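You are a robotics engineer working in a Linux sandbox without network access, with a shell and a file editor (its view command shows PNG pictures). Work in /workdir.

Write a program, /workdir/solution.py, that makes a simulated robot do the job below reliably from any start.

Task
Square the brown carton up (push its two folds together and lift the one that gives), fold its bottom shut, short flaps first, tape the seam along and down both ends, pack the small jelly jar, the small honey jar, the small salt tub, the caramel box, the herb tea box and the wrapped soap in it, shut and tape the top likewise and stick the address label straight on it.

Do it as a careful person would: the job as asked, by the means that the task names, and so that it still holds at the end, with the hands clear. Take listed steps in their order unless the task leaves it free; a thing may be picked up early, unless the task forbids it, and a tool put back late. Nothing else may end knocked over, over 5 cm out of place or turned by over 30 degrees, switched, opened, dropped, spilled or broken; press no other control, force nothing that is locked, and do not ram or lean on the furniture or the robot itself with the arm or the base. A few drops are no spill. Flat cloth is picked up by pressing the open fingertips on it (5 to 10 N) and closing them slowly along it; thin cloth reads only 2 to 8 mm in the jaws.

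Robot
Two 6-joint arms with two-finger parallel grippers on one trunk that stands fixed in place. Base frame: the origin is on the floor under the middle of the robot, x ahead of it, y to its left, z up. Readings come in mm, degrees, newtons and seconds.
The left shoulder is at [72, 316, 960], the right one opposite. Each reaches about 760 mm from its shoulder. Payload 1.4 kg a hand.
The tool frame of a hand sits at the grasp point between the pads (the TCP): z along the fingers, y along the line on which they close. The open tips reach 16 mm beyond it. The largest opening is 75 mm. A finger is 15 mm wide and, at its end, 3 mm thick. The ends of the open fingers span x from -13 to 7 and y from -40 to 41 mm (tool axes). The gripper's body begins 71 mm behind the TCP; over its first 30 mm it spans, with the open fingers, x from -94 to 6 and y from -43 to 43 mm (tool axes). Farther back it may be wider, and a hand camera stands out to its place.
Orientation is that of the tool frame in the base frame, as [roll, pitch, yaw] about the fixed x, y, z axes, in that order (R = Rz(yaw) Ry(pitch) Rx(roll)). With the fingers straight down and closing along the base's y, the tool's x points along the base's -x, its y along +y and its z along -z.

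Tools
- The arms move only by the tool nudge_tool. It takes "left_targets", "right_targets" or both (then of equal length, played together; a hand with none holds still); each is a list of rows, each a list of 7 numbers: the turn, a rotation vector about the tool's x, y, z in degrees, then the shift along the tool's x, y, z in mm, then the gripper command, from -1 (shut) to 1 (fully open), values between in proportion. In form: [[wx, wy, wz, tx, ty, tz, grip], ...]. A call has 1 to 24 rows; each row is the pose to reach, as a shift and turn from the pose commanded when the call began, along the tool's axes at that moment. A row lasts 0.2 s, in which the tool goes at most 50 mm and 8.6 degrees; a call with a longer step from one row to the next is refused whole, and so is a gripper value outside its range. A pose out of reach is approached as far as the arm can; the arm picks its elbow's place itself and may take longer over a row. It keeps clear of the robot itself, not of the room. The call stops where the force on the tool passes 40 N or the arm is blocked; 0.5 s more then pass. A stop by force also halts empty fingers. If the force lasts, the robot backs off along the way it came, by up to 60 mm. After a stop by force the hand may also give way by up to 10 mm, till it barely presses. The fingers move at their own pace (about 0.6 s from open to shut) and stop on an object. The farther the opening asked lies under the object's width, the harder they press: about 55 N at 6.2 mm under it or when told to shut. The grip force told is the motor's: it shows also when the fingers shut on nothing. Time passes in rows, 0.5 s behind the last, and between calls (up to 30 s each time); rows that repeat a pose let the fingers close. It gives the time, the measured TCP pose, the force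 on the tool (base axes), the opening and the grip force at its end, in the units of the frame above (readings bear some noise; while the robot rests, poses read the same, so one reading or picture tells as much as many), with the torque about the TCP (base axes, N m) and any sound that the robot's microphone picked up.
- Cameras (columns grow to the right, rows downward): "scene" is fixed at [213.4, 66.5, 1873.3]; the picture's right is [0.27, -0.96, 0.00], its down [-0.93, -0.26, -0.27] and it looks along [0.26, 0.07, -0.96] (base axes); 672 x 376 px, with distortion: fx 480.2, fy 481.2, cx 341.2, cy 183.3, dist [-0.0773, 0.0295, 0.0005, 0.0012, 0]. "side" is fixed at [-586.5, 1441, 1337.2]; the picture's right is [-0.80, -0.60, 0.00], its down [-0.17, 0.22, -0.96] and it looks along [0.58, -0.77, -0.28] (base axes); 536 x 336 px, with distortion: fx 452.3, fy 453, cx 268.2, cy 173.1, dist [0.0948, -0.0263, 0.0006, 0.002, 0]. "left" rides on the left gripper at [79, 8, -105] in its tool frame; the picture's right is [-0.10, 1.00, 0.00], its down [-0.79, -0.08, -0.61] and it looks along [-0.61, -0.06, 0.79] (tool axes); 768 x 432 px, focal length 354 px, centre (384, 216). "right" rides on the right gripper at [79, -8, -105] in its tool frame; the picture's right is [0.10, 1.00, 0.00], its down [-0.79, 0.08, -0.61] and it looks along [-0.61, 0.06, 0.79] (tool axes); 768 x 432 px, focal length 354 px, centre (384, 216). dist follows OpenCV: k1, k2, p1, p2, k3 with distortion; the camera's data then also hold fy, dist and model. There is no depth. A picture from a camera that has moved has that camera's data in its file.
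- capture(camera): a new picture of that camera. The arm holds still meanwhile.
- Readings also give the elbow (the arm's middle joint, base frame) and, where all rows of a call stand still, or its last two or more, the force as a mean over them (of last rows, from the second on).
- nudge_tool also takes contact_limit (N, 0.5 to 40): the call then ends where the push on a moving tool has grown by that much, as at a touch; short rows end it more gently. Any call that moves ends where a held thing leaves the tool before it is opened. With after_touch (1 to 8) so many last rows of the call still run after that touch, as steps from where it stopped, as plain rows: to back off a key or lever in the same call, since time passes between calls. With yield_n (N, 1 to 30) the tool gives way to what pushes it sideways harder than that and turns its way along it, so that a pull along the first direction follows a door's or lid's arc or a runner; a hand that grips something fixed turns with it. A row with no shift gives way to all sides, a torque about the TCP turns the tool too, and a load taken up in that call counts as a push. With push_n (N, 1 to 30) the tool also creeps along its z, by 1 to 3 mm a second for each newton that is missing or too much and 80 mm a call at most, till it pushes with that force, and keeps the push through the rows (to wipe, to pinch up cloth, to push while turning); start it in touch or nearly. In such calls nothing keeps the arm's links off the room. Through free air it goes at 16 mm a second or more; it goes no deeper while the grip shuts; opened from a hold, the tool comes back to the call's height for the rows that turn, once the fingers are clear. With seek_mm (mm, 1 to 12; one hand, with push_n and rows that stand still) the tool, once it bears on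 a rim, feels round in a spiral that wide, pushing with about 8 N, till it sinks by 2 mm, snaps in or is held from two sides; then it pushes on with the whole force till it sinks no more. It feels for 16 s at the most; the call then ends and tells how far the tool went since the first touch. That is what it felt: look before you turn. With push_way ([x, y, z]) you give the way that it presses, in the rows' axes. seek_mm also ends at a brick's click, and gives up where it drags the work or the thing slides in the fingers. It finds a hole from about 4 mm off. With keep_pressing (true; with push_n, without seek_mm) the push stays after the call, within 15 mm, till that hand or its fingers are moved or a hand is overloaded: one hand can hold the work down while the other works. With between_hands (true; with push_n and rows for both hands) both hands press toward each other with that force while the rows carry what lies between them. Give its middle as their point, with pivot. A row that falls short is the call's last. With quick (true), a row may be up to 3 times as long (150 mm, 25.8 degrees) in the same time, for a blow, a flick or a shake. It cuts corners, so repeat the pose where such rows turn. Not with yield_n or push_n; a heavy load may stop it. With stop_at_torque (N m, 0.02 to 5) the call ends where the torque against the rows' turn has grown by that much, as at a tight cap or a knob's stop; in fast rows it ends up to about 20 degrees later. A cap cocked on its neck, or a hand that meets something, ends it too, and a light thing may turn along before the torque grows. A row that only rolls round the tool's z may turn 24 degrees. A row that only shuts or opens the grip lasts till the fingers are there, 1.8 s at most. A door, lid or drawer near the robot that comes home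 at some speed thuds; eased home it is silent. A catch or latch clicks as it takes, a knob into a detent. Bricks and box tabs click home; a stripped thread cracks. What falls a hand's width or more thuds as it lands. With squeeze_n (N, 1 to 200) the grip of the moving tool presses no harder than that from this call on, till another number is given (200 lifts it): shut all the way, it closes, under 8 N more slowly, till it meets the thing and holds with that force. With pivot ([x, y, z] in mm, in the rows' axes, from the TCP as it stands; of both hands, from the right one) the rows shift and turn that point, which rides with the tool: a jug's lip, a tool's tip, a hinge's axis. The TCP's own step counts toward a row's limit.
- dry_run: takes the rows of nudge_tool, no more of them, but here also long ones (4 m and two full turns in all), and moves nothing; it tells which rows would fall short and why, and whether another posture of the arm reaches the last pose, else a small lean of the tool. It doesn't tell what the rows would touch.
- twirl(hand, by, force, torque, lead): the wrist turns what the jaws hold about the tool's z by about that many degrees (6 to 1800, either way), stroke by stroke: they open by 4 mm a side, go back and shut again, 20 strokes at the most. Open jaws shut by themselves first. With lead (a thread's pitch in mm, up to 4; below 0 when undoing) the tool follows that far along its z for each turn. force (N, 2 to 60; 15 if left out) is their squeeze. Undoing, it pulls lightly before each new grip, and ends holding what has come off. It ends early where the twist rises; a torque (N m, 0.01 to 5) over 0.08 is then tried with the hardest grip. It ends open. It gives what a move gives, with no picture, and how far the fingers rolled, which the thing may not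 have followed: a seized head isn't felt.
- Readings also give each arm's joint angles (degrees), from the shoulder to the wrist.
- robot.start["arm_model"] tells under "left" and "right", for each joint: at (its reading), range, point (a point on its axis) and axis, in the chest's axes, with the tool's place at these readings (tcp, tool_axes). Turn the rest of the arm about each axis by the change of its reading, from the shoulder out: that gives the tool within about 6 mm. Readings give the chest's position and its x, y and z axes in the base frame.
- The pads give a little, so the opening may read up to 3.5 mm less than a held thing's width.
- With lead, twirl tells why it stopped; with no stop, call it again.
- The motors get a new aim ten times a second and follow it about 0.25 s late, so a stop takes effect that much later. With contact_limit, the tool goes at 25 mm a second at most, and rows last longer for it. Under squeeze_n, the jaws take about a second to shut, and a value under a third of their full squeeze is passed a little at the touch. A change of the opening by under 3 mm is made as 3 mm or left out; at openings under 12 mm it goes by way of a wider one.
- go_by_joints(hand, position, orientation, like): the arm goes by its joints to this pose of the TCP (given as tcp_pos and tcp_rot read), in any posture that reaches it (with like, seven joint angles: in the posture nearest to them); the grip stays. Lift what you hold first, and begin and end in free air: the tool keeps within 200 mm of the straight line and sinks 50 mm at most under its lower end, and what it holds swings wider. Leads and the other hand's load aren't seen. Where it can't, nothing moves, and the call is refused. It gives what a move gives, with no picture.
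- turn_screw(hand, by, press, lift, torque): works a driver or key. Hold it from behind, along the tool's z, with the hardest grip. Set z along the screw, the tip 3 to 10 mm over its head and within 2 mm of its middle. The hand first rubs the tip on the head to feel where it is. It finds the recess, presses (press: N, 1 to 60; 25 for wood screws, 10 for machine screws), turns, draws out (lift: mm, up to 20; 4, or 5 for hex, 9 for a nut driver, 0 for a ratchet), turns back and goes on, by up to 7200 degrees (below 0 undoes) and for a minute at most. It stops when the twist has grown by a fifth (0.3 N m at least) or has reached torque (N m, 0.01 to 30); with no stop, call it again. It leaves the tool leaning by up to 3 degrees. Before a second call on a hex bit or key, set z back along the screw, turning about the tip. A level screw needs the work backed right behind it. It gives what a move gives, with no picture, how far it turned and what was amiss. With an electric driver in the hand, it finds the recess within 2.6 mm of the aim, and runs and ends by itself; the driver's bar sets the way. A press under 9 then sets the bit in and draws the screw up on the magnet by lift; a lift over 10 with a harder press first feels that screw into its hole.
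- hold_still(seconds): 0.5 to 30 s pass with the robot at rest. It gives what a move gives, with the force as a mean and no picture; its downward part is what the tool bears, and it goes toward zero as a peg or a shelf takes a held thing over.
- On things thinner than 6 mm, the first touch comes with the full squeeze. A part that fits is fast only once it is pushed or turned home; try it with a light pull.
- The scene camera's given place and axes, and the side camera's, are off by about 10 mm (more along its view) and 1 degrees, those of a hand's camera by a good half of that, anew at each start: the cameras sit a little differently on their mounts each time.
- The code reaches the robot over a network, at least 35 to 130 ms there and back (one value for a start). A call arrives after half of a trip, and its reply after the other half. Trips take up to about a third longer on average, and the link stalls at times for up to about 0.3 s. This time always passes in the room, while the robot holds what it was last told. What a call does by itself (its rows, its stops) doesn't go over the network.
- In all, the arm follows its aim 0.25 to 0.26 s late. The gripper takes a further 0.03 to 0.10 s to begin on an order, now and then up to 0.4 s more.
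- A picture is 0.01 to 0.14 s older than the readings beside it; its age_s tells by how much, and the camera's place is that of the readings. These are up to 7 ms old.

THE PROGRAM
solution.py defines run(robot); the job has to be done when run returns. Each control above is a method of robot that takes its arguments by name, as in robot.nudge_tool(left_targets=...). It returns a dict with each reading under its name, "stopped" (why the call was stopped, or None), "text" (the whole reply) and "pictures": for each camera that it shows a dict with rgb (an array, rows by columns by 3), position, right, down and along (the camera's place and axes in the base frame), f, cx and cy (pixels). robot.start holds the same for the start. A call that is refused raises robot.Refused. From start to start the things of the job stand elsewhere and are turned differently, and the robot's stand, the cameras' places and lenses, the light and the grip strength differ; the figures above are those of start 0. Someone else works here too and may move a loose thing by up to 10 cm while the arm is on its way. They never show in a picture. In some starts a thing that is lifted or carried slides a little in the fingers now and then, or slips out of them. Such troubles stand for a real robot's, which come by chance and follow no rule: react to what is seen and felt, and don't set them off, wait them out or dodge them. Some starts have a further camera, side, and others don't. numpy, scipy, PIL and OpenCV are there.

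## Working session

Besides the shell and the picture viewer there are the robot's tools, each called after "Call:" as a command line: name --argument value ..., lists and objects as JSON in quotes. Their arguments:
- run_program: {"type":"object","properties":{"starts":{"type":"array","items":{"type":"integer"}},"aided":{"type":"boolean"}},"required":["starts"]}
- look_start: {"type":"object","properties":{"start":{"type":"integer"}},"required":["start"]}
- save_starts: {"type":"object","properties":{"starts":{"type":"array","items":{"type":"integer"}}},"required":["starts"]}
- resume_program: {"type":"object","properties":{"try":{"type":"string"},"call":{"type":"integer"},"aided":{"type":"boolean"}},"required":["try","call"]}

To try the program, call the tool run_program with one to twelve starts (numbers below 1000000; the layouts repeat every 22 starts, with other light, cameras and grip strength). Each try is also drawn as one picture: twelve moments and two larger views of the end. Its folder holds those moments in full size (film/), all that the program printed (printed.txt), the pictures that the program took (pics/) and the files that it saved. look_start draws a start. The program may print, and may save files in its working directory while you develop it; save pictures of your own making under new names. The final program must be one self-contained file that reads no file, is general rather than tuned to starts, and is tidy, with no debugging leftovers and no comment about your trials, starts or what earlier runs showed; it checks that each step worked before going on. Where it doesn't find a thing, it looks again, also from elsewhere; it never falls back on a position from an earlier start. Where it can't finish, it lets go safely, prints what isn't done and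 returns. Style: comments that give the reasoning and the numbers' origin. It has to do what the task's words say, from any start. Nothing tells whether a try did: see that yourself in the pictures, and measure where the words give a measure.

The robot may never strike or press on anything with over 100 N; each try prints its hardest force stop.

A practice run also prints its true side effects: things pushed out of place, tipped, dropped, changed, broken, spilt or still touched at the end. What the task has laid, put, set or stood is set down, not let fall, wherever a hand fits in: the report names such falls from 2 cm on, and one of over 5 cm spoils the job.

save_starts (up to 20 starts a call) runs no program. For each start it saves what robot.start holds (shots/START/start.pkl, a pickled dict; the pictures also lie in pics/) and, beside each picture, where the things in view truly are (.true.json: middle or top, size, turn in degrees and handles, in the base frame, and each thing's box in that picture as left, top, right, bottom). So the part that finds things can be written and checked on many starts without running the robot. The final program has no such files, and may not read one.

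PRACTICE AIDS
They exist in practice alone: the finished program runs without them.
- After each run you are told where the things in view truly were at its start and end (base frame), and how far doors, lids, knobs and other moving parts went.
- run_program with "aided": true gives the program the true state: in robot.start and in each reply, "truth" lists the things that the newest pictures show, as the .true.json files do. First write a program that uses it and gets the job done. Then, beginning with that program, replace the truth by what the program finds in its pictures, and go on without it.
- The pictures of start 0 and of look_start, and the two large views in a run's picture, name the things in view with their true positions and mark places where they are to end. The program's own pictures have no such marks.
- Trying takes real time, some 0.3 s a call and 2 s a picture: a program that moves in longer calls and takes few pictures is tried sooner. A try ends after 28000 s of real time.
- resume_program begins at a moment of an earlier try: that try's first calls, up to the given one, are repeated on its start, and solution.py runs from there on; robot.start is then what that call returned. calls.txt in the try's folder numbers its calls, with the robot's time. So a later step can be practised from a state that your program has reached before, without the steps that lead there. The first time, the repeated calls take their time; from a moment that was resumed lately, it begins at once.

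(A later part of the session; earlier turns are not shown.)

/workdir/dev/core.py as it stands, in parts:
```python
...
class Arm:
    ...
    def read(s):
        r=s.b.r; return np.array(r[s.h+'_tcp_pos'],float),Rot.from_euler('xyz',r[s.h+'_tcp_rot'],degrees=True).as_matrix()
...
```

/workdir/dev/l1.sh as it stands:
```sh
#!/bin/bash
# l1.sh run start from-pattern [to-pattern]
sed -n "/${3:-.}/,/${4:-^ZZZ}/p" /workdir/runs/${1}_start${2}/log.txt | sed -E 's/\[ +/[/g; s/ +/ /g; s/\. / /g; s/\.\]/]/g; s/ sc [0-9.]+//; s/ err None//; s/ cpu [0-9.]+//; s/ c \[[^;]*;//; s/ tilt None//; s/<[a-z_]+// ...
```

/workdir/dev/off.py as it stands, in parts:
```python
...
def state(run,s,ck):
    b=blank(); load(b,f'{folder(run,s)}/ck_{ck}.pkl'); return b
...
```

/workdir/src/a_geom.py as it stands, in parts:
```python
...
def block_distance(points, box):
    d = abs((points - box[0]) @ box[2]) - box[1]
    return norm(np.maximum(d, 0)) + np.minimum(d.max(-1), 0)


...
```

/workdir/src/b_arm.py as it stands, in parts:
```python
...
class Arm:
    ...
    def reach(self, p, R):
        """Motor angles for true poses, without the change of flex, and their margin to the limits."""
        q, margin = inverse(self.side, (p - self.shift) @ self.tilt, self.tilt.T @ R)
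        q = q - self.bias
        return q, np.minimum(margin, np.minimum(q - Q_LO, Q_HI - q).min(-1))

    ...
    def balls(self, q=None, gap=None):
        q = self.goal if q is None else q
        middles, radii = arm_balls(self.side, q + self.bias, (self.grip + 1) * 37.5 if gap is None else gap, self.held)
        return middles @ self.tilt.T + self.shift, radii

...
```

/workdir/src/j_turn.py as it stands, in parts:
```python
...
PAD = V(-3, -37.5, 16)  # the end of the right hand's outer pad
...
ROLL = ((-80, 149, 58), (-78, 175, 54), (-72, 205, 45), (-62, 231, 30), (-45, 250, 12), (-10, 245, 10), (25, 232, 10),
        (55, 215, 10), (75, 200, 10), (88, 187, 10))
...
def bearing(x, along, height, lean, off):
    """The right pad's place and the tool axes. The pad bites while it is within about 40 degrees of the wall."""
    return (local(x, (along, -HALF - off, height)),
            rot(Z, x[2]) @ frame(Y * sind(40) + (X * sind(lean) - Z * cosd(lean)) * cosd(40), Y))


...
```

```bash
cd /workdir; dev/l1.sh 101 9 "hold_shut" | grep -v "r rip" | sed -E 's/ L \[.*//' | cut -c1-170
```

```text
#266 go | l [429 -23 970] e[1 -1 1] f[0.5 -0.3 -0.8] g75
#267 hold_shut | l [427 -21 904] e[-1 2 5] f[1.5 -1.3 -24.4] g44
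 dq [3 0.6 1 -1.1 0.5 0.4]
#270 go | r [575 -73 1101] e[-1 5 -7] f[-1.6 -2 1 ] g22
 r 271 [146 0 -58] e [2 0 0] p [0 0 0]
 r 272 [139 -1 -64] e [-1 -1 -6] p [-0 -0 -0]
 r 273 [127 1 -60] e [-6 1 -2] p [-0 -0 1]
 r 274 [120 1 -57] e [-1 1 1] p [-0 -0 1]
 r 275 [120 1 -57] e [5 1 1] p [-0 -0 1]
 r 276 [122 2 -48] e [2 2 10] p [-2 -0 1]
 r 277 [124 2 -53] e [2 2 5] p [-4 -0 -0]
 r 278 [125 1 -53] e [0 1 5] p [-8 -0 -1]
 r 279 [124 -1 -51] e [-1 -1 -8] p [-8 -0 -1]
 r 280 [123 -3 -33] e [-1 -3 -6] p [-8 -1 -0]
 r 281 [123 -1 -14] e [0 -1 -2] p [-8 -0 0]
 r 282 [138 2 -6] e [2 2 6] p [0 0 0]
 roller [141 2 -6] f [-0 -1 0] gun ('true', [146.0, -0.0, -9.0], 92) bb=90 fb=90 lb=90 rb=90
 r 284 [116 0 19] e [2 0 -5] p [0 0 0]
 r 285 [84 3 28] e [-1 3 2] p [-0 -0 1]
 r 286 [80 -2 16] e [-5 -2 -6] p [-0 -1 -0]
 r 287 [87 3 15] e [2 3 5] p [0 -0 -0]
 r 288 [88 4 15] e [3 4 5] p [-0 -1 -0]
 r 289 [83 -2 16] e [-2 -2 2] p [-0 -1 -2]
 r 290 [78 -6 17] e [-7 -6 1] p [-0 -1 -6]
 r 291 [80 -5 19] e [-5 -5 2] p [0 -0 -11]
 r 292 [77 -3 19] e [8 -3 -0] p [1 0 -11]
 r 293 [69 -2 20] e [17 -2 1] p [0 1 -11]
 r 294 [62 -1 20] e [10 -1 -0] p [-1 1 -11]
 r 295 [53 -2 28] e [1 -2 -2] p [0 0 0]
 roller [53 -2 28] f [-1 -1 1] gun ('true', [59.0, -3.0, 25.0], 91) bb=90 fb=90 lb=90 ft=1 
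#297 lift | l [426 -22 942] e[-2 1 -7] f[-1.2 1.2 4.3] g44
#298 go | l [244 329 974] e[0 -1 0] f[-0.4 -0.2 -0.3] g44
 r 299 [53 2 26] e [-1 2 0] p [-0 0 0]
 r 300 [52 -1 17] e [-2 -1 -3] p [-0 -0 -0]
 r 301 [57 2 14] e [3 2 3] p [0 -0 -0]
 r 302 [58 5 15] e [4 5 5] p [-0 -0 -0]
 r 303 [53 -3 16] e [-1 -3 1] p [-0 -1 -2]
 r 304 [52 -1 17] e [-2 -1 1] p [-0 -1 -6]
 r 305 [54 1 20] e [-0 1 3] p [-0 -0 -11]
 r 306 [39 -3 20] e [3 -3 0] p [-0 -0 -11]
 r 307 [19 -4 21] e [1 -4 1] p [-0 -0 -11]
 r 308 [2 -3 21] e [2 -3 -0] p [-0 0 -11]
 r 309 [-17 -3 20] e [-0 -3 -0] p [-0 1 -11]
 r 310 [-32 -3 19] e [1 -3 -1] p [-0 1 -11]
 r 311 [-49 -1 19] e [1 -1 -1] p [-0 1 -11]
 r 312 [-69 0 18] e [0 0 -1] p [-0 1 -11]
 r 313 [-87 -0 17] e [1 -0 -1] p [-0 1 -11]
 r 314 [-83 -3 25] e [5 -3 -3] p [0 0 0]
 roller [-83 -3 25] f [-3 -3 3] gun ('true', [-79.0, 1.0, 21.0], 90) [473, -47, 891] yaw -29.0; bb=90 fb=90 lb=90 rb=90 
 r 316 [-141 3 -18] e [-3 3 -2] p [0 0 0]
beside 49.53041267190337 55.586467420176845 [495.7 -59.3 899 ] [0 -0.6 -0.8]
#317 go | l [496 -60 937] e[0 -1 3] f[0.6 -1.2 0.1] g0
#318 brace | l [494 -61 908] e[-2 -1 9] f[0.5 -1.5 -20.4] g0
 roller [-141 1 -18] f [-1 -2 2] gun ('true', [-137.0, 2.0, -23.0], 91) [473, -48, 891] yaw -29.0; bb=90 fb=90 lb=90 rb=90 
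 r 320 [-139 0 -17] e [1 0 -1] p [0 -0 0]
 r 321 [-133 1 -18] e [0 1 -2] p [0 -0 0]
 r 322 [-132 6 -15] e [-5 6 1] p [0 -0 1]
 r 323 [-133 5 -15] e [-5 5 1] p [0 -1 1]
 r 324 [-134 -1 -15] e [-1 -1 1] p [2 -2 1]
 ! 325 heard: snap, rip
 r 325 [-136 -2 -16] e [-2 -2 -0] p [5 -1 1]
 r 326 [-135 -1 -15] e [1 -1 1] p [9 -1 1]
 r 327 [-135 3 -26] e [-0 3 4] p [9 -1 0]
 r 328 [-135 3 -42] e [-0 3 2] p [9 -1 0]
 r 329 [-136 2 -56] e [-1 2 2] p [9 -2 0]
 ! 330 heard: snap
 r 330 [-132 -1 -56] e [4 -1 2] p [9 -2 -0]
 r 331 [-132 7 -48] e [0 7 10] p [9 -1 -0]
 r 332 [-133 7 -47] e [-0 7 11] p [9 -2 -1]
 r 333 [-133 8 -47] e [-0 8 11] p [9 -2 -1]
 r 334 [-147 10 -49] e [-4 10 9] p [0 0 0]
 roller [-147 10 -49] f [-1 -3 2] gun ('true', [-148.0, 4.0, -54.0], 91) [473, -48, 891] yaw -29.0; bb=90 fb=90 lb=90 rb=90 
 r 336 [-159 5 -43] e [-5 5 5] p [0 0 0]
#337 lift | l [495 -61 943] e[-1 -1 -6] f[0.4 -0.1 1.1] g0
 dq [-2.5 -0.2 -0.2 0.4 0.2 -1.3]
#338 go | l [244 332 975] e[0 2 1] f[-0.5 0.2 -1.4] g0
#340 go | r [614 -322 828] e[0 -4 1] f[-0.1 0.7 0.2] g22
#341 lay_gun | r [615 -322 732] e[1 -4 3] f[-0.3 0.7 0.1] g22 CLEAR-5
#342 lay_gun | r [614 -320 727] e[0 -3 0] f[-0.3 0.3 -0.3] g22
#343 lay_gun | r [613 -321 726] e[-1 -3 -1] f[-0 0.4 -0.4] g75
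#344 lay_gun | r [611 -321 814] e[-2 -3 -3] f[-0.1 -0.2 1.1] g75
#345 go | l [307 233 986] e[1 0 -1] f[0 -0.4 -0.5] g75
#346 go | r [305 -235 986] e[-1 -2 0] f[0.3 0.2 -1.1] g75
 recognise on flaps [0.81] [479 -43 -29 88 87 87 89 87]
#350 go | r [576 -210 928] e[-1 -1 0] f[-1.1 -0.2 1.4] g75
#352 go | r [304 -234 988] e[-3 -1 1] f[1.2 0.4 -2 ] g75
 saw carton [478 -42 -29 88 86 87 87 86] moved 1 sup 0.81/330 cin [473, -46, 891] yaw -29.0; bb=90 fb=90 lb=90 rb=90 ft=1 lw=87
 tape 0 22 22 21 22 21 22 21 21 20 24 23 15 27
#359 go | r [617 -319 819] e[3 -2 2] f[-0.1 0 0.3] g75
 saw tape gun [591 -361 60] moved 3 sup 0.89/164 err [-1.1 0.6 1 ] 
#362 seize_gun | r [614 -321 730] e[-1 -1 3] f[0.7 0.4 -0.4] g75
#363 seize_gun | r [614 -321 728] e[-1 -1 1] f[-0.1 0.2 -0 ] g22
#364 seize_gun | r [615 -321 769] e[0 -1 -3] f[-1.5 -0.6 2.3] g22
#365 lift | r [616 -322 829] e[1 -1 -3] f[-1.7 -0.5 2.1] g22
 saw carton [476 -48 -29 88 84 85 84 80] moved 6 sup 0.94/219 cin [473, -46, 891] yaw -29.0; bb=90 fb=90 lb=90 rb=90 lw=87
beside 52.13300807568878 59.75213660479717 [423.6 -18.9 899 ] [0.4 -0.2 -0.9]
#368 go | l [423 -17 971] e[0 2 2] f[0.4 -0.4 -1 ] g75
#369 hold_shut | l [411 -11 903] e[-12 8 4] f[3.1 -2.1 -27.1] g44
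#372 go | r [572 -74 1101] e[0 1 -6] f[0.5 0.1 0.5] g22
 r 373 [146 -0 -55] e [2 -0 3] p [0 0 0]
 r 374 [137 -3 -69] e [-3 -3 -11] p [-0 0 -0]
 r 375 [129 3 -60] e [-3 3 -2] p [-0 0 1]
 r 376 [121 2 -57] e [-2 2 1] p [-0 -0 1]
 r 377 [120 1 -59] e [4 1 -1] p [-0 -1 1]
 r 378 [121 2 -48] e [1 2 10] p [-2 -1 1]
 r 379 [124 3 -48] e [3 3 10] p [-4 -1 0]
 r 380 [124 0 -54] e [-0 0 4] p [-8 -1 -1]
 r 381 [124 -5 -54] e [-0 -5 -12] p [-8 -0 -1]
 r 382 [125 -4 -49] e [1 -4 -6] p [-8 -0 -0]
 r 383 [125 0 -26] e [-0 0 2] p [-8 -0 0]
 r 384 [124 1 -15] e [-1 1 -3] p [-8 -0 0]
 r 385 [139 2 -2] e [3 2 10] p [0 0 0]
 roller [141 2 -2] f [-0 0 -0] gun ('true', [146.0, 0.0, -6.0], 91) [473, -46, 891] yaw -29.0; bb=90 fb=90 lb=90 b
 r 387 [114 1 21] e [0 1 -3] p [0 0 0]
 r 388 [84 1 26] e [-1 1 0] p [-0 -0 0]
 r 389 [83 -0 16] e [-2 -0 -4] p [-0 -0 -0]
 r 390 [88 4 15] e [3 4 5] p [0 -0 -0]
 r 391 [89 4 15] e [4 4 5] p [-0 -1 -0]
 r 392 [83 -2 16] e [-2 -2 1] p [-0 -1 -2]
 r 393 [84 -0 18] e [-1 -0 2] p [-0 -1 -6]
 r 394 [86 0 20] e [1 0 2] p [-0 -1 -11]
 r 395 [76 -4 20] e [7 -4 1] p [-0 -1 -11]
 r 396 [58 -4 20] e [6 -4 -1] p [-1 -1 -11]
 r 397 [56 1 36] e [4 1 6] p [0 0 0]
 roller [56 1 36] f [-0 0 -1] gun ('true', [64.0, 1.0, 34.0], 92) [473, -46, 891] yaw -29.0; bb=90 fb=90 lb=90 b
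#399 lift | l [421 -21 946] e[-3 -3 -3] f[-0.3 0.8 2.8] g44
#400 go | l [245 331 976] e[0 1 2] f[-0.5 -0.3 -2.3] g44
 r 401 [51 -4 18] e [-3 -4 -8] p [-0 0 -0]
 r 402 [58 3 15] e [4 3 2] p [0 1 -0]
 r 403 [59 5 15] e [5 5 6] p [-0 0 -0]
 r 404 [58 5 15] e [4 5 5] p [-0 -0 -0]
 r 405 [52 -2 16] e [-2 -2 2] p [-1 -1 -2]
 r 406 [51 -0 18] e [-3 -0 2] p [-1 -1 -6]
 r 407 [50 -2 21] e [-4 -2 2] p [-0 -1 -11]
 r 408 [37 -3 21] e [1 -3 0] p [-0 -1 -11]
 r 409 [20 -5 21] e [2 -5 1] p [-0 -0 -11]
 r 410 [1 -3 21] e [1 -3 -0] p [-0 0 -11]
 r 411 [-15 -3 21] e [1 -3 -1] p [-0 1 -11]
 r 412 [-33 -2 20] e [0 -2 -1] p [-0 1 -11]
 r 413 [-50 -1 19] e [-0 -1 -1] p [-0 1 -11]
 r 414 [-68 -1 18] e [1 -1 -1] p [-0 1 -11]
 r 415 [-86 -0 17] e [2 -0 -1] p [-0 1 -11]
 r 416 [-84 -2 25] e [4 -2 -2] p [0 0 0]
 roller [-84 -2 25] f [-2 -2 1] gun ('true', [-79.0, 1.0, 22.0], 90) [473, -47, 891] yaw -29.0; bb=90 fb=90 lb=90 rb=90 
 r 418 [-141 3 -16] e [-3 3 -0] p [0 0 0]
beside 49.53041267190337 54.84312588327259 [492.5 -56.8 899 ] [0 -0.6 -0.8]
#419 go | l [493 -57 937] e[1 -1 3] f[0.7 -1.6 -0.4] g0
#420 brace | l [493 -60 910] e[0 -3 11] f[0.9 -2 -20.9] g0
 roller [-141 3 -17] f [-1 -2 2] gun ('true', [-137.0, 6.0, -21.0], 90) [472, -48, 891] yaw -29.0; bb=90 fb=90 lb=90 rb=90 
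 r 422 [-141 1 -17] e [-1 1 -1] p [0 -0 0]
 r 423 [-133 0 -15] e [1 0 1] p [0 -0 0]
 r 424 [-129 1 -15] e [-2 1 1] p [0 -0 0]
 r 425 [-129 3 -16] e [-5 3 -0] p [0 -0 0]
 r 426 [-130 0 -15] e [-0 0 1] p [2 -1 0]
 ! 427 heard: snap, rip
 r 427 [-132 -0 -16] e [-2 -0 -0] p [5 -1 0]
 r 428 [-132 -1 -17] e [-1 -1 -1] p [9 -1 0]
 r 429 [-132 1 -27] e [-0 1 3] p [9 -1 0]
 r 430 [-133 1 -40] e [-0 1 4] p [9 -1 -0]
 r 431 [-133 0 -58] e [-0 0 -0] p [9 -1 -0]
 ! 432 heard: snap
 r 432 [-130 -1 -57] e [2 -1 1] p [9 -1 -0]
 r 433 [-130 6 -48] e [1 6 10] p [9 -1 -1]
 r 434 [-130 6 -48] e [-1 6 10] p [9 -1 -1]
 r 435 [-131 6 -47] e [-0 6 11] p [9 -1 -2]
 r 436 [-143 9 -49] e [-2 9 9] p [0 0 0]
 roller [-143 9 -49] f [-1 -3 3] gun ('true', [-144.0, 5.0, -54.0], 91) [472, -48, 891] yaw -29.0; bb=90 fb=90 lb=90 rb=90 
 r 438 [-158 5 -45] e [-4 5 3] p [0 0 0]
#439 lift | l [491 -57 945] e[-1 0 -3] f[-0.2 0.2 0.9] g0
#440 go | l [244 332 976] e[0 2 1] f[-0.5 0.2 -2 ] g0
 dq [-1.6 0.8 -2.7 1.6 1 -1 ]
#442 go | r [617 -325 829] e[3 -5 2] f[1.2 0.9 -0.6] g22
#443 lay_gun | r [617 -325 733] e[2 -4 4] f[0.4 0.8 -0.4] g22 CLEAR-5
#444 lay_gun | r [614 -325 727] e[-1 -4 0] f[0.7 0.7 -0.4] g22
#445 lay_gun | r [613 -324 726] e[-1 -4 -1] f[0.6 0.6 -0.3] g75
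#446 lay_gun | r [613 -324 813] e[-1 -4 -4] f[-0.2 -0.1 1.3] g75
#447 go | l [306 234 986] e[0 1 -1] f[0.3 -0.7 -0.8] g75
#448 go | r [305 -234 987] e[-2 -1 0] f[0.5 0.2 -1.3] g75
 recognise on flaps [0.82] [474 -38 -29 88 84 87 89 87]
#452 go | r [572 -206 930] e[0 -3 1] f[-0.6 0.3 0.3] g75
#454 go | r [307 -235 987] e[0 -2 0] f[0.7 0.3 -1.4] g75
 saw carton [473 -37 -29 88 80 87 89 86] moved 0 sup 0.82/327 cin [468, -42, 891] yaw -29.0; bb=90 fb=90 lb=90 rb=90 lw=87
 tape 0 22 23 22 22 22 22 22 21 20 24 24 14 28
#461 go | r [617 -321 821] e[2 0 4] f[-0 -0.1 0.9] g75
 saw tape gun [591 -366 60] moved 5 sup 0.88/165 err [-0.9 0.1 0.4] 
#464 seize_gun | r [612 -325 726] e[-2 -1 -1] f[0.6 0.2 -0.2] g75
#465 seize_gun | r [614 -326 726] e[-1 -1 -1] f[0 0.2 -0.1] g22
#466 seize_gun | r [618 -327 770] e[3 -2 -2] f[-0.9 -0.4 2 ] g22
#467 lift | r [618 -325 828] e[3 0 -4] f[-1.3 -0.8 2.6] g22
 saw carton [472 -43 -29 88 79 84 85 79] moved 6 sup 0.94/221 cin [468, -42, 891] yaw -29.0; bb=90 fb=90 lb=90 rb=90 lw=87
beside 52.13300807568878 58.86681142047584 [419 -14.4 899 ] [0.4 -0.2 -0.9]
#470 go | l [421 -15 973] e[2 0 4] f[1.1 -0.8 -1.8] g75
#471 hold_shut | l [408 -7 903] e[-11 7 5] f[3 -2.1 -27 ] g44
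#474 go | r [567 -68 1103] e[0 3 -5] f[-0.5 -0.9 1 ] g22
 r 475 [147 -0 -55] e [3 -0 3] p [0 0 0]
 r 476 [138 -2 -67] e [-2 -2 -9] p [-0 0 -0]
 r 477 [128 1 -57] e [-3 1 1] p [-0 0 1]
 r 478 [120 0 -58] e [-2 0 0] p [-0 -0 1]
 r 479 [119 2 -58] e [4 2 -0] p [-0 -0 1]
 r 480 [121 3 -49] e [1 3 9] p [-2 -0 1]
 r 481 [123 3 -52] e [3 3 6] p [-4 -0 -0]
 r 482 [123 1 -53] e [-1 1 5] p [-8 -0 -1]
 r 483 [123 -3 -51] e [0 -3 -8] p [-8 -0 -1]
 r 484 [122 -3 -37] e [-0 -3 -9] p [-8 -0 -0]
 r 485 [123 -0 -15] e [0 -0 -3] p [-8 -0 0]
 r 486 [142 4 -4] e [6 4 8] p [0 0 0]
 roller [145 4 -4] f [-0 -0 -1] gun ('true', [152.0, 3.0, -8.0], 92) [468, -41, 891] yaw -29.0; bb=90 fb=90 lb=90 b
 r 488 [117 1 19] e [3 1 -5] p [0 0 0]
 r 489 [82 3 28] e [-3 3 2] p [-0 -0 1]
 r 490 [81 -4 16] e [-4 -4 -6] p [-0 -1 -0]
 r 491 [90 4 15] e [5 4 5] p [0 -0 -0]
 r 492 [88 4 16] e [3 4 5] p [-0 -1 -0]
 r 493 [83 -2 17] e [-2 -2 1] p [-0 -1 -2]
 r 494 [83 -0 18] e [-2 -0 1] p [-0 -1 -6]
 r 495 [83 -0 20] e [-2 -0 2] p [-0 -1 -11]
 r 496 [77 -3 20] e [9 -3 1] p [-0 -1 -11]
 r 497 [60 -5 21] e [8 -5 0] p [-1 -1 -11]
 r 498 [56 -1 33] e [4 -1 2] p [0 0 0]
 roller [56 -1 33] f [-1 -0 0] gun ('true', [64.0, -2.0, 30.0], 91) [468, -42, 891] yaw -29.0; bb=90 fb=90 lb=90 b
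#500 lift | l [416 -14 944] e[-3 0 -5] f[-0.7 0.7 3.4] g44
#501 go | l [245 330 972] e[1 0 -2] f[-0.4 -0.2 1.3] g44
 r 502 [51 1 23] e [-3 1 -3] p [-0 0 -0]
 r 503 [53 2 15] e [-1 2 -2] p [-0 0 -0]
 r 504 [59 7 14] e [5 7 5] p [0 -0 -0]
 r 505 [59 6 15] e [5 6 6] p [-0 -1 -0]
 r 506 [54 1 17] e [0 1 2] p [-1 -2 -2]
 r 507 [54 -1 19] e [-0 -1 2] p [-1 -2 -6]
 r 508 [51 -3 20] e [-3 -3 2] p [-1 -2 -11]
 r 509 [35 -7 21] e [-1 -7 1] p [-1 -1 -11]
 r 510 [22 -6 21] e [4 -6 0] p [-0 -1 -11]
 r 511 [1 -4 21] e [1 -4 -0] p [-0 -0 -11]
 r 512 [-16 -2 21] e [1 -2 -0] p [-0 0 -11]
 r 513 [-34 -2 20] e [-0 -2 -1] p [-0 1 -11]
 r 514 [-48 -2 19] e [2 -2 -1] p [-0 1 -11]
 r 515 [-68 -1 18] e [1 -1 -1] p [-0 1 -11]
 r 516 [-88 0 17] e [0 0 -1] p [-0 1 -11]
 r 517 [-87 -0 27] e [1 -0 -1] p [0 0 0]
 roller [-87 -0 27] f [-1 -1 1] gun ('true', [-83.0, 1.0, 22.0], 90) [467, -42, 891] yaw -29.0; bb=90 fb=90 lb=90 b
 r 519 [-142 3 -18] e [-4 3 -2] p [0 0 0]
beside 49.53041267190337 55.61831982063198 [485.9 -51.4 899 ] [0 -0.6 -0.8]
#520 go | l [486 -50 936] e[0 2 2] f[0.3 -1.7 -0.5] g0
#521 brace | l [485 -53 909] e[-1 -1 10] f[0.4 -1.5 -20.4] g0
 roller [-142 2 -18] f [-1 -1 2] gun ('true', [-139.0, 3.0, -23.0], 91) [467, -43, 891] yaw -29.0; bb=90 fb=90 lb=90 rb=90 
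 r 523 [-141 2 -16] e [-1 2 -0] p [0 -0 0]
 r 524 [-134 1 -15] e [1 1 1] p [0 -0 0]
 r 525 [-128 1 -14] e [-0 1 2] p [0 -0 0]
 r 526 [-128 3 -16] e [-5 3 -0] p [0 -0 0]
 r 527 [-128 -1 -17] e [-0 -1 -1] p [2 -1 0]
 ! 528 heard: snap, rip
 r 528 [-130 -1 -18] e [-2 -1 -2] p [5 -1 0]
 r 529 [-131 -2 -18] e [-1 -2 -2] p [9 -1 0]
 r 530 [-131 2 -24] e [-0 2 6] p [9 -1 1]
 r 531 [-131 2 -41] e [-0 2 3] p [9 -1 0]
 r 532 [-131 0 -55] e [-0 0 3] p [9 -1 -0]
 ! 533 heard: snap
 r 533 [-129 -1 -55] e [3 -1 3] p [9 -1 -0]
 r 534 [-129 6 -47] e [-0 6 11] p [9 -0 -1]
 r 535 [-129 6 -47] e [-0 6 11] p [9 -0 -2]
 r 536 [-129 7 -47] e [-0 7 11] p [9 -1 -2]
 r 537 [-145 9 -49] e [-6 9 9] p [0 0 0]
 roller [-145 9 -49] f [-0 -1 0] gun ('true', [-146.0, 5.0, -54.0], 92) [467, -44, 891] yaw -29.0; bb=90 fb=90 lb=90 rb=90 
 r 539 [-160 3 -46] e [-6 3 2] p [0 0 0]
#540 lift | l [487 -51 942] e[1 0 -7] f[0.3 -0.4 0.9] g0
#541 go | l [246 331 976] e[1 1 1] f[-0.5 0.3 -2.4] g0
#543 go | r [615 -328 830] e[1 -3 3] f[0.6 0.8 -0.4] g22
#544 lay_gun | r [617 -328 733] e[2 -3 4] f[0.1 0.7 -0.2] g22 CLEAR-5
#545 lay_gun | r [614 -329 726] e[-1 -5 -1] f[0.4 0.7 -0.3] g22
#546 lay_gun | r [614 -329 725] e[-1 -4 -2] f[0.2 0.5 0.1] g75
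#547 lay_gun | r [612 -327 811] e[-2 -3 -6] f[-1.2 -0.4 2 ] g75
#548 go | l [306 235 985] e[0 2 -1] f[0.5 -0.8 -1.6] g75
 dq [-1.1 -0.3 -0.4 3 0.3 -1 ]
#549 go | r [303 -235 987] e[-4 -2 1] f[1.3 0.6 -2.6] g75
 recognise on flaps [0.81] [470 -34 -29 88 86 87 91 88]
#553 go | r [598 -221 921] e[-3 -1 -7] f[-0.9 -0.4 1.8] g75
#555 go | r [306 -233 990] e[0 -1 4] f[2 0.7 -3.9] g75
 saw carton [470 -34 -29 88 84 87 92 87] moved 0 sup 0.80/334 cin [465, -38, 891] yaw -29.0; bb=90 fb=90 lb=90 rb=90 ft=1 lw=88
 tape 21 23 22 21 23 22 23 22 21 21 24 23 16 26
CKPT turn call 561 t 764
#562 go | l [454 99 875] e[0 -1 0] f[0.5 -1 -0.7] g0
 ! 563 right hand : row 17 (row 17: the arm would meet the robot's body; short by 5.0 mm and 0.0 degrees)
#563 go | r [348 -57 888] e[0 0 0] f[-3.5 -1.8 2.3] g75 CLEAR5
 ! 564 right hand : row 1 (row 1: the arm would meet the robot's body; short by 3.0 mm and 0.0 degrees)
#564 go | r [347 -56 885] e[0 0 0] f[-2.9 -1.6 2.1] g75 CLEAR5
 ! 565 right hand : row 1 (row 1: the arm would meet the robot's body; short by 4.0 mm and 0.0 degrees)
#565 go | r [346 -56 885] e[0 0 0] f[-3.2 -1.8 2.3] g75 CLEAR5
FAILED turn the right arm was stopped on its way
```

```bash
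cd /workdir; for r in runs/069* runs/072* runs/088* runs/094_start11 runs/094_start5 runs/094_start7; do echo == $r; grep -n -A1 "snap" $r/log.txt | sed -E 's/\[ +/[/g; s/ +/ /g; s/\. / /g; s/\.\]/]/g' | cut -c1-110 | head -8; done; python3 - <<'E'
import cv2,numpy as np,glob
d='/workdir/runs/101_start9/pics/'
fs=sorted(glob.glob(d+'*.png')); print([f.split('/')[-1][:-4] for f in fs][-70:])
E
```

```text
== runs/069_start1
80: ! 278 heard: rip, snap
81- r 278 [-47 -70 33] e [79 -70 42] p [10 -2 1]
82: ! 279 right hand : row 8 (row 8: the arm would meet the other arm; short by 22.0 mm and 7.0 degrees) heard
83- r 279 [-225 55 -43] e [-0 0 -0] p [0 0 0]
--
99: ! 292 heard: snap
100- r 292 [-106 2 -57] e [20 2 1] p [11 2 -1]
== runs/072_start1
20: ! 283 heard: snap
21- r 283 [-128 -4 -61] e [-2 -4 -3] p [9 -2 0] L [20 -3 8]
== runs/088_start1
23: ! 562 heard: snap, rip
24: ! 564 heard: snap, rip
25- roller [141 2 -0] f [-0 -1 0] gun ('true', [145.0, 3.0, -1.0], 92) c [460, -112, 772] yaw 152.0 tilt 90; b
--
46: ! 611 heard: rip, snap, rip
47- r 611 [-125 -0 -54] e [1 -0 4] p [9 -1 0] L [19 -4 4]
48: ! 612 heard: snap
49- r 612 [-124 -5 -58] e [2 -5 -0] p [9 -1 -0] L [19 -4 4]
== runs/094_start11
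220: ! 295 heard: snap
221- roller [-138 2 -50] f [-1 -2 2] gun ('true', [-139.0, -1.0, -51.0], 91) [471, -20, 891] yaw -28.0 tilt No
== runs/094_start5
240: ! 312 heard: snap
241- roller [-139 3 -53] f [-0 -1 1] gun ('true', [-143.0, -3.0, -58.0], 90) [432, -25, 891] yaw -31.0 tilt No
== runs/094_start7
['281_right', '290_scene', '291_left', '292_right', '294_scene', '295_right', '300_scene', '301_left', '320_scene', '333_scene', '353_scene', '357_scene', '373_scene', '386_scene', '387_left', '388_right', '390_right', '392_scene', '393_left', '394_right', '395_scene', '396_left', '397_right', '399_scene', '400_right', '405_scene', '406_left', '426_scene', '438_scene', '457_scene', '461_scene', '477_scene', '489_scene', '490_left', '491_right', '493_right', '495_scene', '496_left', '497_right', '498_scene', '499_left', '500_right', '502_scene', '503_right', '508_scene', '509_left', '527_scene', '539_scene', '558_scene', '562_scene', '578_scene', '590_scene', '591_left', '592_right', '594_right', '596_scene', '597_left', '598_right', '599_scene', '600_left', '601_right']
```

```bash
cd /workdir; cat src/g_open.py
```

```text
# =====================================================================================
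# Making room, squaring the carton up and standing it on its top flaps
# =====================================================================================
def fixtures(bot):
    return bot.obstacles(bot.carton, *bot.items)


def flap_grip(carton, side=-1):
    """Where and how the left hand holds the near short flap, or the right hand the right long one.

    It leans along the flap, so that it can do so before and after a quarter turn, and holds so far
    toward one corner that the fingers' flared roots stay clear of the flap at the other.
    """
    flap, off, lean = (1, 43, 35) if side < 0 else (3, 15, 15)
    middle, _, axes = carton.panels(carton.x)[1][flap]
    run, reach, face = axes.T
    return middle + reach * 31 - run * off, frame(-reach * cosd(lean) - run * sind(lean), -side * face)


def flap_way(carton, side):
    """The poses by which the open fingers go onto the flap. Where that is level, they come down in front of it."""
    (grip, R), out = flap_grip(carton, side), carton.placed(carton.x)[3]
    if out[2] > 0.5:
        return [(grip + out * 55, R), (grip, R)]
    return [(grip + out * 32 + Z * height, R) for height in (130, 70, 10)] + [(grip, R)]


def rate_flap_ways(bot, cartons, blocks):
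    ways = [flap_way(carton, -1) for carton in cartons]
    return rate_poses(bot, bot.left, sum(ways, []), 45, blocks).reshape(len(cartons), -1).min(-1)


def rate_poses(bot, arm, poses, gap, blocks):
    """The merit of single poses (TCP, tool axes), where a want of room or reach counts threefold."""
    ps, Rs = (V(*part)[:, None] for part in zip(*poses))
    merit = bot.rate(arm, ps, Rs, gap, blocks, other=((), ()))
    return merit + 2 * np.minimum(merit - 20, 0)


def rate_room(xs, points, blocks, enough):
    gaps = V(*[distance(local(x, points), blocks).min() for x in xs])
    return np.minimum(gaps, enough) + 10 * np.minimum(gaps - 12, 0)


def choose_places(bot):
    """Where the carton stands for each piece of work.

    For taping, the seam has to run at about -32 degrees: then the gun reaches both ends and the left hand still fits
    beside it. Each place is the one near the best for the arms that the board, the feeder and the table's edge leave.
    """
    L, R, blocks = bot.left, bot.right, bot.obstacles(bot.carton, bot.gun, *bot.items)
    xs, bot.places = grid(np.arange(420, 541, 10), np.arange(-155, 41, 10), (-28, -32, -36, -40)), {}
    free = rate_room(xs, rim(130, 82, 40), blocks[1:], 30) - 0.6 * np.maximum(0, bot.edge + 100 - xs[:, 0])

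    def choose(work, best, *ratings):
        merit = free - 0.12 * norm((xs - best) * V(1, 1, 6)) + sum(ratings)
        bot.places[work] = xs[merit.argmax()]

    def rate(arm, pose, gap):
        return rate_poses(bot, arm, map(pose, cartons), gap, blocks)

    for end, state, best in (('bottom', 'on flaps', (470, -45, -32)), ('top', 'upright', (500, -55, -32))):
        cartons = [Carton((*x, 90, 0, 0, 0, 0), state) for x in xs]
        in_the_way = np.maximum(0, 0.08 * xs[:, 1] - xs[:, 2] - 29)  # beyond that line, the left arm is in the gun's way
        choose(end, best, -3 * in_the_way, rate(R, lambda c: gun_hand(c, END + 15, DOWN, 96), 24),
               rate(R, lambda c: gun_hand(c, -END, DOWN, 38), 24), rate(R, first_pinch, 75) * (end == 'bottom'))
        choose('folding ' + end, bot.places[end], rate(L, flap_grip, 20), rate(L, sweep_end, 75))
    choose('packing', (460, 5, -32), rate(L, flap_grip, 20), 0.3 * rate(R, lambda c: flap_grip(c, 1), 20))


def standing_zone(bot):
    """What the carton sweeps as it is swung round at its places."""
    return [block(local(x, 0 * X), (125, 125, 99), rot(Z, turn)) for x in bot.places.values() for turn in (0, 30, 60)]


def choose_flat_place(bot):
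    """Where the sheet is squared up: both hands get at its folds, and then the left one at a flap."""
    L, R, blocks = bot.left, bot.right, fixtures(bot)
    xs = grid(np.arange(420, 541, 15), np.arange(-125, 41, 15), (-114, -106, -98, -90, -82))
    merit = rate_room(xs, np.r_[rim(185, 127, 10), rim(140, 90, 10)], blocks[1:], 25) - 0.06 * norm((xs - V(470, -70, -98)) * V(1, 1, 3))
    merit -= np.maximum(0, bot.edge + 70 + 185 * abs(cosd(xs[:, 2])) - xs[:, 0])
    for arm, A, at, gap in ((L, tool(5, -35), (-205, 0, 25), 0), (R, tool(5), (205, 0, 25), 0),
                            (R, tool(25, -10), (10, 0, 142), 0), (R, tool(22, 35), (-70, 0, 125), 75)):
        poses = [(local(x, at + rot(Z, 90) @ A @ -TIP), rot(Z, x[2] + 90) @ A) for x in xs]
        merit += rate_poses(bot, arm, poses, gap, blocks)
    tubes = [Carton((*local(x, -75 * X)[:2], x[2] + 3, 90, 0, 0, 0, 0), 'lying') for x in xs]
    bot.flat_place = xs[(merit + 1.5 * rate_flap_ways(bot, tubes, blocks)).argmax()]


def drag_way(bot):
    """Poses of the sheet from where it lies to its place, bent round what stands in the way."""
    t, blocks = np.linspace(0, 1, 9)[:, None], fixtures(bot)[1:]
    straight = bot.carton.x + (bot.flat_place - bot.carton.x) * t

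    def merit(bend):
        room = V(*[distance(local(x, rim(185, 127, 10)), blocks).min() for x in straight + 4 * t * (1 - t) * bend])
        return np.minimum(room, 15).sum() - 0.1 * norm(bend * V(1, 1, 3))

    return straight + 4 * t * (1 - t) * max(grid((-50, -25, 0, 25), (-40, 0, 40), (-10, 0, 10)), key=merit)


def work_zone(bot, way):
    """Where no goods may stand: the sheet's way, the hands at its folds, and the carton as it is swung round."""
    zone = [block(local(x, 0 * X), (190, 132, 99), rot(Z, x[2])) for x in way]
    zone.append(block(local(bot.flat_place, (-35, 0, 0)), (265, 135, 99), rot(Z, bot.flat_place[2])))
    zone.append(block(local(bot.flat_place, (-185, -200, 0)), (55, 100, 99), rot(Z, bot.flat_place[2])))
    return zone + standing_zone(bot)


def make_room(bot):
    zone = work_zone(bot, drag_way(bot))
    for _ in range(12):
        items = [item for item in bot.items if distance(item.p, zone) < 30]
        if not items:
            return
        set_aside(bot, easiest(bot, items), zone)


def drag(bot):
    """Slides the sheet to its place under two fingertips. They press with 5 N, which takes 1.6 N to drag."""
    sheet, spots = bot.carton, V((-85, -25, 12), (85, -25, 13))
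    for enough in (22, 22, 30, 45, 60):
        watch(bot, *bot.arms)
        follow(bot, sheet, None, *bot.arms)
        if norm((sheet.x - bot.flat_place) * V(1, 1, 3)) < enough:
            return
        make_room(bot)
        paths = V(*[local(x, spots) for x in drag_way(bot)]).swapaxes(0, 1)
        for arm, path in zip(bot.arms, paths):
            Rs = V(*[tool(ahead, 12 * arm.side, yaw=yaw * arm.side) for ahead in range(0, 50, 10) for yaw in (0, 20)])
            merit = bot.rate(arm, path[None] - (Rs @ TIP)[:, None], Rs[:, None], 0, fixtures(bot)) - 10 * Rs[:, 0, 2]
            bot.go(arm, path[0] + Z * 50, Rs[merit.argmax()], -1, point=TIP)
        if follow(bot, sheet, None, *bot.arms) > 25:
            continue
        bot.move_both(*[(path[0] + Z * 5,) for path in paths], point=TIP, step=20)
        bot.move_both(*[(path[0], None, None, -5 * Z) for path in paths], point=TIP, rows=2)
        for i in (*range(1, 9), 8, 8):
            pulls = unit(paths[:, i] - paths[:, i - 1] + 1e-6) * 1.6 * (i < 8)
            bot.play({arm: arm.steer((path[i], None, None, pull - 5 * Z), most=9, rows=2, rolling=True, slack=4)
                      for arm, path, pull in zip(bot.arms, paths, pulls)})
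        bot.move_both(*[(arm.at(TIP), None, None, -Z) for arm in bot.arms], point=TIP, rows=2)
        bot.move_both(*[(path[-1] + Z * 70, None, None, 0 * X) for path in paths], point=TIP, rows=4)
    raise Failed('the flat carton could not be slid into reach')


CAP = V(-3, -10, 2)  # where a corner of the carton sits between the open fingers


def open_tube(bot, most):
    """Pushes the folds together and lifts the right one, which gives, up and over. Tells whether it gave.

    The folds are round and only give when the left finger bears low on its fold and the right one high.
    The left finger is the stop; the right one pushes along the diagonal, ever less as the tube opens.
    """
    L, R, sheet = bot.left, bot.right, bot.carton
    for _ in range(3):
        a, yaw = toward(sheet.x[2]), sheet.x[2] + 90
        stop = sheet.p - a * 185
        bot.go(L, stop - a * 22 + Z * 50, tool(5, -35, yaw=yaw), -1, point=TIP)
        bot.go(R, stop + a * 392 + Z * 50, tool(5, yaw=yaw), -1, point=TIP)
        if follow(bot, sheet, None, L, R) < 8:
            break
    a = toward(sheet.x[2])
    stop = sheet.p - a * 185

    def corner(angle):
        return stop + a * (LONG + SHORT * cosd(angle)) + Z * (CARD + SHORT * sind(angle))

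    def push(angle, force, offset, left_axes=None, right_axes=None, point=TIP):
        diagonal = unit(stop - corner(angle)) * force
        return bot.play({L: L.plan([(None, left_axes, None, -diagonal * LEVEL - Z)], TIP, rows=4),
                         R: R.plan([(corner(angle) + offset, right_axes, None, diagonal)], point, rows=4)})

    def raise_fold(angle, force):
        ran = push(angle, force, 4 * a - 10 * Z, tool(5, -max(35, angle - 62), yaw=yaw), tool(5 + angle / 5, -angle / 10, yaw=yaw))
        return ran and abs(norm(L.at(TIP) - R.at(TIP)) - norm(corner(angle) - stop) - 6) < 20

    bot.move_both((stop - a * 15 + Z * 5,), (stop + a * 385 + Z * 2,), point=TIP, rows=3)
    bot.move_both((stop - a * 3 + Z * 5, None, None, 3 * a - 2 * Z),
                  (stop + a * 373 + Z * 2, None, None, -3 * a - Z), point=TIP, rows=3)
    bot.move_both((None, None, None, 12 * a - 3 * Z), (None, None, None, -12 * a - Z), point=TIP, rows=3)
    bot.move(R, stop + a * 373 + Z * 25, force=-12 * a, point=TIP, rows=3)
    if not (all(bot.move_both((None, None, None, force * a - 3 * Z), (None, None, None, -force * a), point=TIP, rows=2)
                for force in np.linspace(12, most, 4)[1:])
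            and all(raise_fold(*step) for step in ((13, 18), (22, 14), (32, 12), (45, 9), (60, 7)))):
        bot.move_both(*[(arm.at(TIP), None, None, 0 * X) for arm in bot.arms], point=TIP, rows=4)
        lift(bot, L, R)
        return False
    for step in ((75, 5), (90, 4), (100, 3)):
        raise_fold(*step)
    # The card springs back to about 50 degrees. From there the open fingers cap the corner and press it right over.
    bot.play({R: R.plan([(corner(angle) + 4 * a - 10 * Z, None, None, 0 * X) for angle in (85, 70, 55, 40)]
                        + [(corner(40) + 30 * a + 40 * Z,)], TIP, step=15)})
    bot.move(R, corner(48) + 30 * a + 40 * Z, tool(15, 35, yaw=yaw), 1, point=CAP)
    bot.move(R, corner(48) + 4 * a + 4 * Z, point=CAP, step=15)
    for angle, force in ((60, 5), (75, 4), (90, 3)):
        push(angle, force, 4 * a + 4 * Z, point=CAP)
    bot.play({L: L.plan([(None, None, None, a - Z)], TIP, rows=4),
              R: R.plan([(corner(105) + 4 * a + 4 * Z, None, None, -a - 7 * Z)], CAP, rows=4)})
    clear = stop - a * 90 + Z * 130
    bot.move(L, clear, L.reaching(tool(5, -30, yaw=yaw), clear, point=TIP), force=0 * X, point=TIP)
    bot.play({R: R.plan([(corner(angle) + 4 * a + 4 * Z, tool(22, 35, yaw=yaw), None, -8 * Z) for angle in (120, 135)],
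                        CAP, step=10)})
    bot.call('hold_still', seconds=15)  # the creases take a set with time
    bot.play({R: R.plan([(corner(angle) + 4 * a + 4 * Z, None, None, 0 * X) for angle in (120, 105, 90)]
                        + [(corner(85) + 50 * a + 60 * Z,)], CAP, step=10)})
    recognise(bot, Carton((*(stop + a * (LONG / 2 + 12))[:2], sheet.x[2], 80, 0, 0, 0, 0), 'lying'), sheet)
    return bot.carton is not sheet


def square_up(bot):
    choose_places(bot)
    make_gun_handy(bot)
    choose_flat_place(bot)
    LOG('places', bot.flat_place, *bot.places.values(), bot.gun.x.round(), bot.gun_home)
    for most in (24, 22, 26, 24):  # newtons; the creases differ, and much more counts as a blocked arm
        drag(bot)
        if open_tube(bot, most):
            return
    raise Failed('the carton did not open')


def seize_flap(bot, arm):
    carton = bot.carton
    watch(bot, bot.other(arm), where=ASIDE)
    for _ in range(3):
        hover(bot, carton, lambda: {arm: flap_way(carton, arm.side)[0]}, 0.2, also=[bot.other(arm)])
        *way, grip = flap_way(carton, arm.side)
        if bot.play({arm: arm.plan(way)}) and bot.move(arm, *grip, step=12):
            bot.play({arm: arm.plan([(None, None, -1)])}, squeeze_n=200)
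            if 1 < arm.gap < 8:
                return
        let_go(bot, arm)
    raise Failed('the flap was missed')


def let_go(bot, arm):
    """Opens the fingers on a flap and draws them off it."""
    bot.move(arm, grip=0, force=0 * X)
    clear = arm.aim[0] + bot.carton.placed(bot.carton.x)[3] * 50
    bot.move(arm, clear, arm.reaching(arm.aim[1], clear), step=25)


def stand(bot, arm, place, state):
    """The hand takes a flap and swings the carton to this place, with the flaps at work on top. It keeps its hold."""
    seize_flap(bot, arm)
    carton = bot.carton
    (grip, R), middle = flap_grip(carton, arm.side), carton.placed(carton.x)[0]
    arm.load = 1.2, R.T @ (middle - grip)
    goal = Carton(np.r_[place, carton.x[3:]], state)
    turn, ways = rotvec(flap_grip(goal, arm.side)[1] @ R.T), []
    end, bulk = goal.placed(goal.x)[0], np.concatenate(carton.parts(carton.x)) - middle
    for t in np.linspace(0, 1, 6):
        T = rv(turn * t)
        p = (middle + (end - middle) * t) * LEVEL + Z * (TABLE + 25 - 15 * t - (bulk @ T[2]).min())
        ways.append((p + T @ (grip - middle), T @ R))
    swung = bot.play({arm: arm.plan(ways, step=25, turn=5)})
    arm.load = None
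    if swung and arm.gap > 1:
        bot.move(arm, end + T @ (grip - middle) - Z * 3, step=8)
        bot.move(arm, *arm.pose())  # wherever it has come down, the hand neither carries nor presses it
        bot.things[0] = bot.carton = goal
        return True
    bot.move(arm, grip=0)
    bot.move(arm, arm.aim[0] - arm.aim[1][:, 2] * 45, step=15)
    recognise(bot, carton, goal)
    return False


def push_off(bot):
    """Where the lying carton leaves the left hand no room before the robot's body, its left end is pushed ahead."""
    L, carton = bot.left, bot.carton
    for _ in range(3):
        q = L.reach(*(V(*part) for part in zip(*flap_way(carton, -1))))[0]
        lack = 12 - (distance(L.balls(q, 45)[0], bot.room[:1]) - L.balls(q, 45)[1]).min()
        if lack < 4:
            return
        middle, a, _, out = carton.placed(carton.x)
        edge = middle - a * 90 + out * (RIM['n'] + FLAP) + Z * (HALF - 10)  # of the upper long flap
        bot.go(L, edge + out * 25 + Z * 50, tool(15), -1, point=TIP)
        bot.move(L, edge + out * 25, point=TIP, step=25)
        bot.creep(L, [(edge + out * (6 - (lack + 6) * t), None, None, 0 * X) for t in (0, .5, 1, 1)], most=4)
        bot.play({L: L.plan([(edge + out * 25, None, None, 0 * X), (edge + out * 25 + Z * 90,)], TIP)})
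        follow(bot, carton, None, *bot.arms)


def stand_on_flaps(bot):
    """Ends with the near flap in the left hand. Folding turns the carton by about 4 degrees, which is allowed for."""
    place = bot.places['folding bottom'] - 4 * Z
    for _ in range(3):
        if bot.carton.state != 'lying':
            return slide(bot, place)
        push_off(bot)
        if stand(bot, bot.left, place, 'on flaps'):
            return
    raise Failed('the carton could not be stood up')


def slide(bot, place):
    """The left hand takes the near flap and slides the carton to this place, which takes up to 5 N when it is full."""
    L, carton = bot.left, bot.carton
    seize_flap(bot, L)
    for _ in range(4):
        change = place - carton.x[:3]
        if norm(change * V(1, 1, 4)) < 20:
            return
        (p, R), middle = L.pose(), carton.p
        bot.creep(L, [(middle + change * LEVEL * t + T @ (p - middle), T @ R, None, 0 * X)
                      for t in np.linspace(0, 1, 3 + int(norm(change * V(1, 1, 4)) / 15))[1:]
                      for T in [rot(Z, change[2] * t)]], 0 * X, most=8, rows=2)
        bot.move(L, *L.pose(), force=0 * X)
        carton.x[:3] = place
        follow(bot, carton, None, bot.right)
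```

```bash
cd /workdir; export OMP_NUM_THREADS=1; grep -h "^places" runs/096_start*/log.txt | sed -E 's/\[ +/[/g; s/ +/ /g; s/\. / /g; s/\.\]/]/g' | cut -c1-150; cat > /tmp/t1.py <<'E'
exec(open('/workdir/dev/off.py').read())
b=state(101,9,'turn'); R=b.right; c=b.carton; print(b.places, c.x)
for off in (30,10,0):
  for st_ in ROLL[:3]:
    p,A=bearing(c.x,*st_,off); q=R.reach(p-A@PAD,A)[0]; m,r=R.balls(q,75); d=block_distance(m,b.room[0])-r; print(off,st_,q.round(),d.argmin(),d.min().round(),m[d.argmin()].round())
E
python3 /tmp/t1.py; grep -h "meet the robot" runs/09[4-9]*/log.txt runs/1*/log.txt -A1 | grep "^#" | sed -E 's/\[ +/[/g; s/ +/ /g; s/\. / /g; s/\.\]/]/g; s/ e\[.*\] / /' | cut -c1-100
```

```text
places [465 -65 -98] [480 -45 -32] [470 -45 -32] [500 -55 -32] [500 -55 -32] [460 5 -32] [589 -451 49] [610.5 -452.5 49.2]
places [465 -35 -98] [480 -45 -32] [450 -35 -32] [500 -55 -32] [490 -45 -32] [460 5 -32] [544 -431 51] [544.2 -417.2 46 ]
places [435 -65 -106] [480 -45 -32] [470 -35 -32] [500 -55 -32] [500 -55 -32] [460 5 -32] [563 -390 61] [514.3 -314.4 50.8]
places [465 -5 -98] [480 -45 -32] [480 -45 -32] [500 -55 -32] [500 -55 -32] [460 5 -32] [581 -380 56] [581.6 -349.2 45.3]
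places [465 -35 -98] [480 -45 -32] [470 -45 -32] [500 -55 -32] [500 -55 -32] [460 -5 -32] [580 -399 56] [591.5 -368.9 45.3]
places [450 -65 -106] [480 -85 -36] [460 -65 -36] [500 -55 -32] [500 -55 -32] [440 5 -32] [544 -435 51] [546 -421 45.7]
places [465 -65 -98] [480 -45 -32] [470 -35 -32] [490 -85 -36] [480 -75 -36] [460 5 -32] [466 -523 40] None
places [435 -35 -106] [480 -45 -32] [470 -35 -32] [500 -55 -32] [490 -55 -32] [460 5 -32] [492 -432 51] [493.5 -417.2 46 ]
places [450 -65 -106] [480 -45 -32] [470 -45 -32] [500 -55 -32] [500 -55 -32] [460 5 -32] [579 -375 58] [570.5 -343.9 22.8]
places [465 -35 -98] [480 -45 -32] [470 -45 -32] [500 -55 -32] [500 -55 -32] [460 5 -32] [607 -371 58] [609.3 -370.7 52.7]
places [435 -110 -106] [490 -125 -36] [430 -85 -36] [490 -125 -36] [450 -105 -36] [440 5 -32] [523 -451 47] [525.2 -435.2 37.7]
places [465 10 -98] [480 -45 -32] [450 -35 -32] [500 -55 -32] [490 -55 -32] [460 5 -32] [592 -353 59] [553.1 -247.8 59.4]
{'bottom': array([480., -45., -32.]), 'folding bottom': array([450., -35., -32.]), 'top': array([500., -55., -32.]), 'folding top': array([490., -55., -32.]), 'packing': array([460.,   5., -32.])} [470.4 -34.  -29.   87.7  84.   87.2  92.2  86.7]
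30 (-80, 149, 58) [ 57.  -7. 159. -37. 125.  42.] 21 4.0 [196. -72. 857.]
30 (-78, 175, 54) [ 54. -15. 154. -22. 121.  44.] 21 5.0 [197. -73. 893.]
30 (-72, 205, 45) [ 47. -20. 145.  -4. 110.  48.] 21 34.0 [204. -76. 945.]
10 (-80, 149, 58) [ 57.  -2. 155. -37. 126.  42.] 21 14.0 [206. -54. 857.]
10 (-78, 175, 54) [ 54. -10. 150. -23. 121.  44.] 21 15.0 [207. -55. 893.]
10 (-72, 205, 45) [ 48. -15. 141.  -6. 111.  48.] 21 40.0 [214. -59. 945.]
0 (-80, 149, 58) [ 57.   0. 152. -37. 126.  42.] 21 18.0 [210. -46. 857.]
0 (-78, 175, 54) [ 55.  -7. 148. -24. 122.  45.] 21 20.0 [212. -46. 893.]
0 (-72, 205, 45) [ 48. -13. 139.  -6. 111.  49.] 21 44.0 [218. -50. 945.]
#112 t165 seize_flap<stand | l [296 157 835] g45 CLEAR-50
#113 t166 seize_flap<stand | l [296 157 835] g45 CLEAR-41
#122 t173 seize_flap<stand | l [295 159 834] g45 CLEAR-51
#123 t174 seize_flap<stand | l [295 159 834] g45 CLEAR-41
#132 t180 seize_flap<stand | l [294 160 834] g45 CLEAR-51
#133 t181 seize_flap<stand | l [294 160 834] g45 CLEAR-41
#121 t182 seize_flap<stand | l [326 102 834] g45 CLEAR-16
#122 t183 seize_flap<stand | l [326 102 834] g45 CLEAR-12
#131 t190 seize_flap<stand | l [329 107 833] g45 CLEAR-14
#341 t465 go<tip_over | r [318 -39 894] g75 CLEAR-41
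#342 t466 go<tip_over | r [318 -39 894] g75 CLEAR-41
#343 t467 go<tip_over | r [318 -39 894] g75 CLEAR-41
#137 t215 go<hover | l [333 178 758] g45
#150 t240 let_go<seize_flap | l [330 134 740] g38
#151 t242 go<hover | l [330 134 742] g45 CLEAR-1
#152 t242 go<hover | l [330 134 742] g45 CLEAR-1
#153 t244 go<hover | l [330 134 742] g45 CLEAR-1
#150 t240 seize_flap<stand | l [328 109 818] g45 CLEAR-4
#152 t243 let_go<seize_flap | l [314 114 817] g38 CLEAR-42
#158 t247 seize_flap<stand | l [328 108 818] g45 CLEAR-4
#160 t248 let_go<seize_flap | l [316 110 818] g38 CLEAR-42
#166 t252 seize_flap<stand | l [327 106 820] g45 CLEAR-5
#168 t254 let_go<seize_flap | l [310 109 820] g38 CLEAR-44
#563 t773 go<tip_over | r [348 -57 888] g75 CLEAR5
#564 t774 go<tip_over | r [347 -56 885] g75 CLEAR5
#565 t774 go<tip_over | r [346 -56 885] g75 CLEAR5
```

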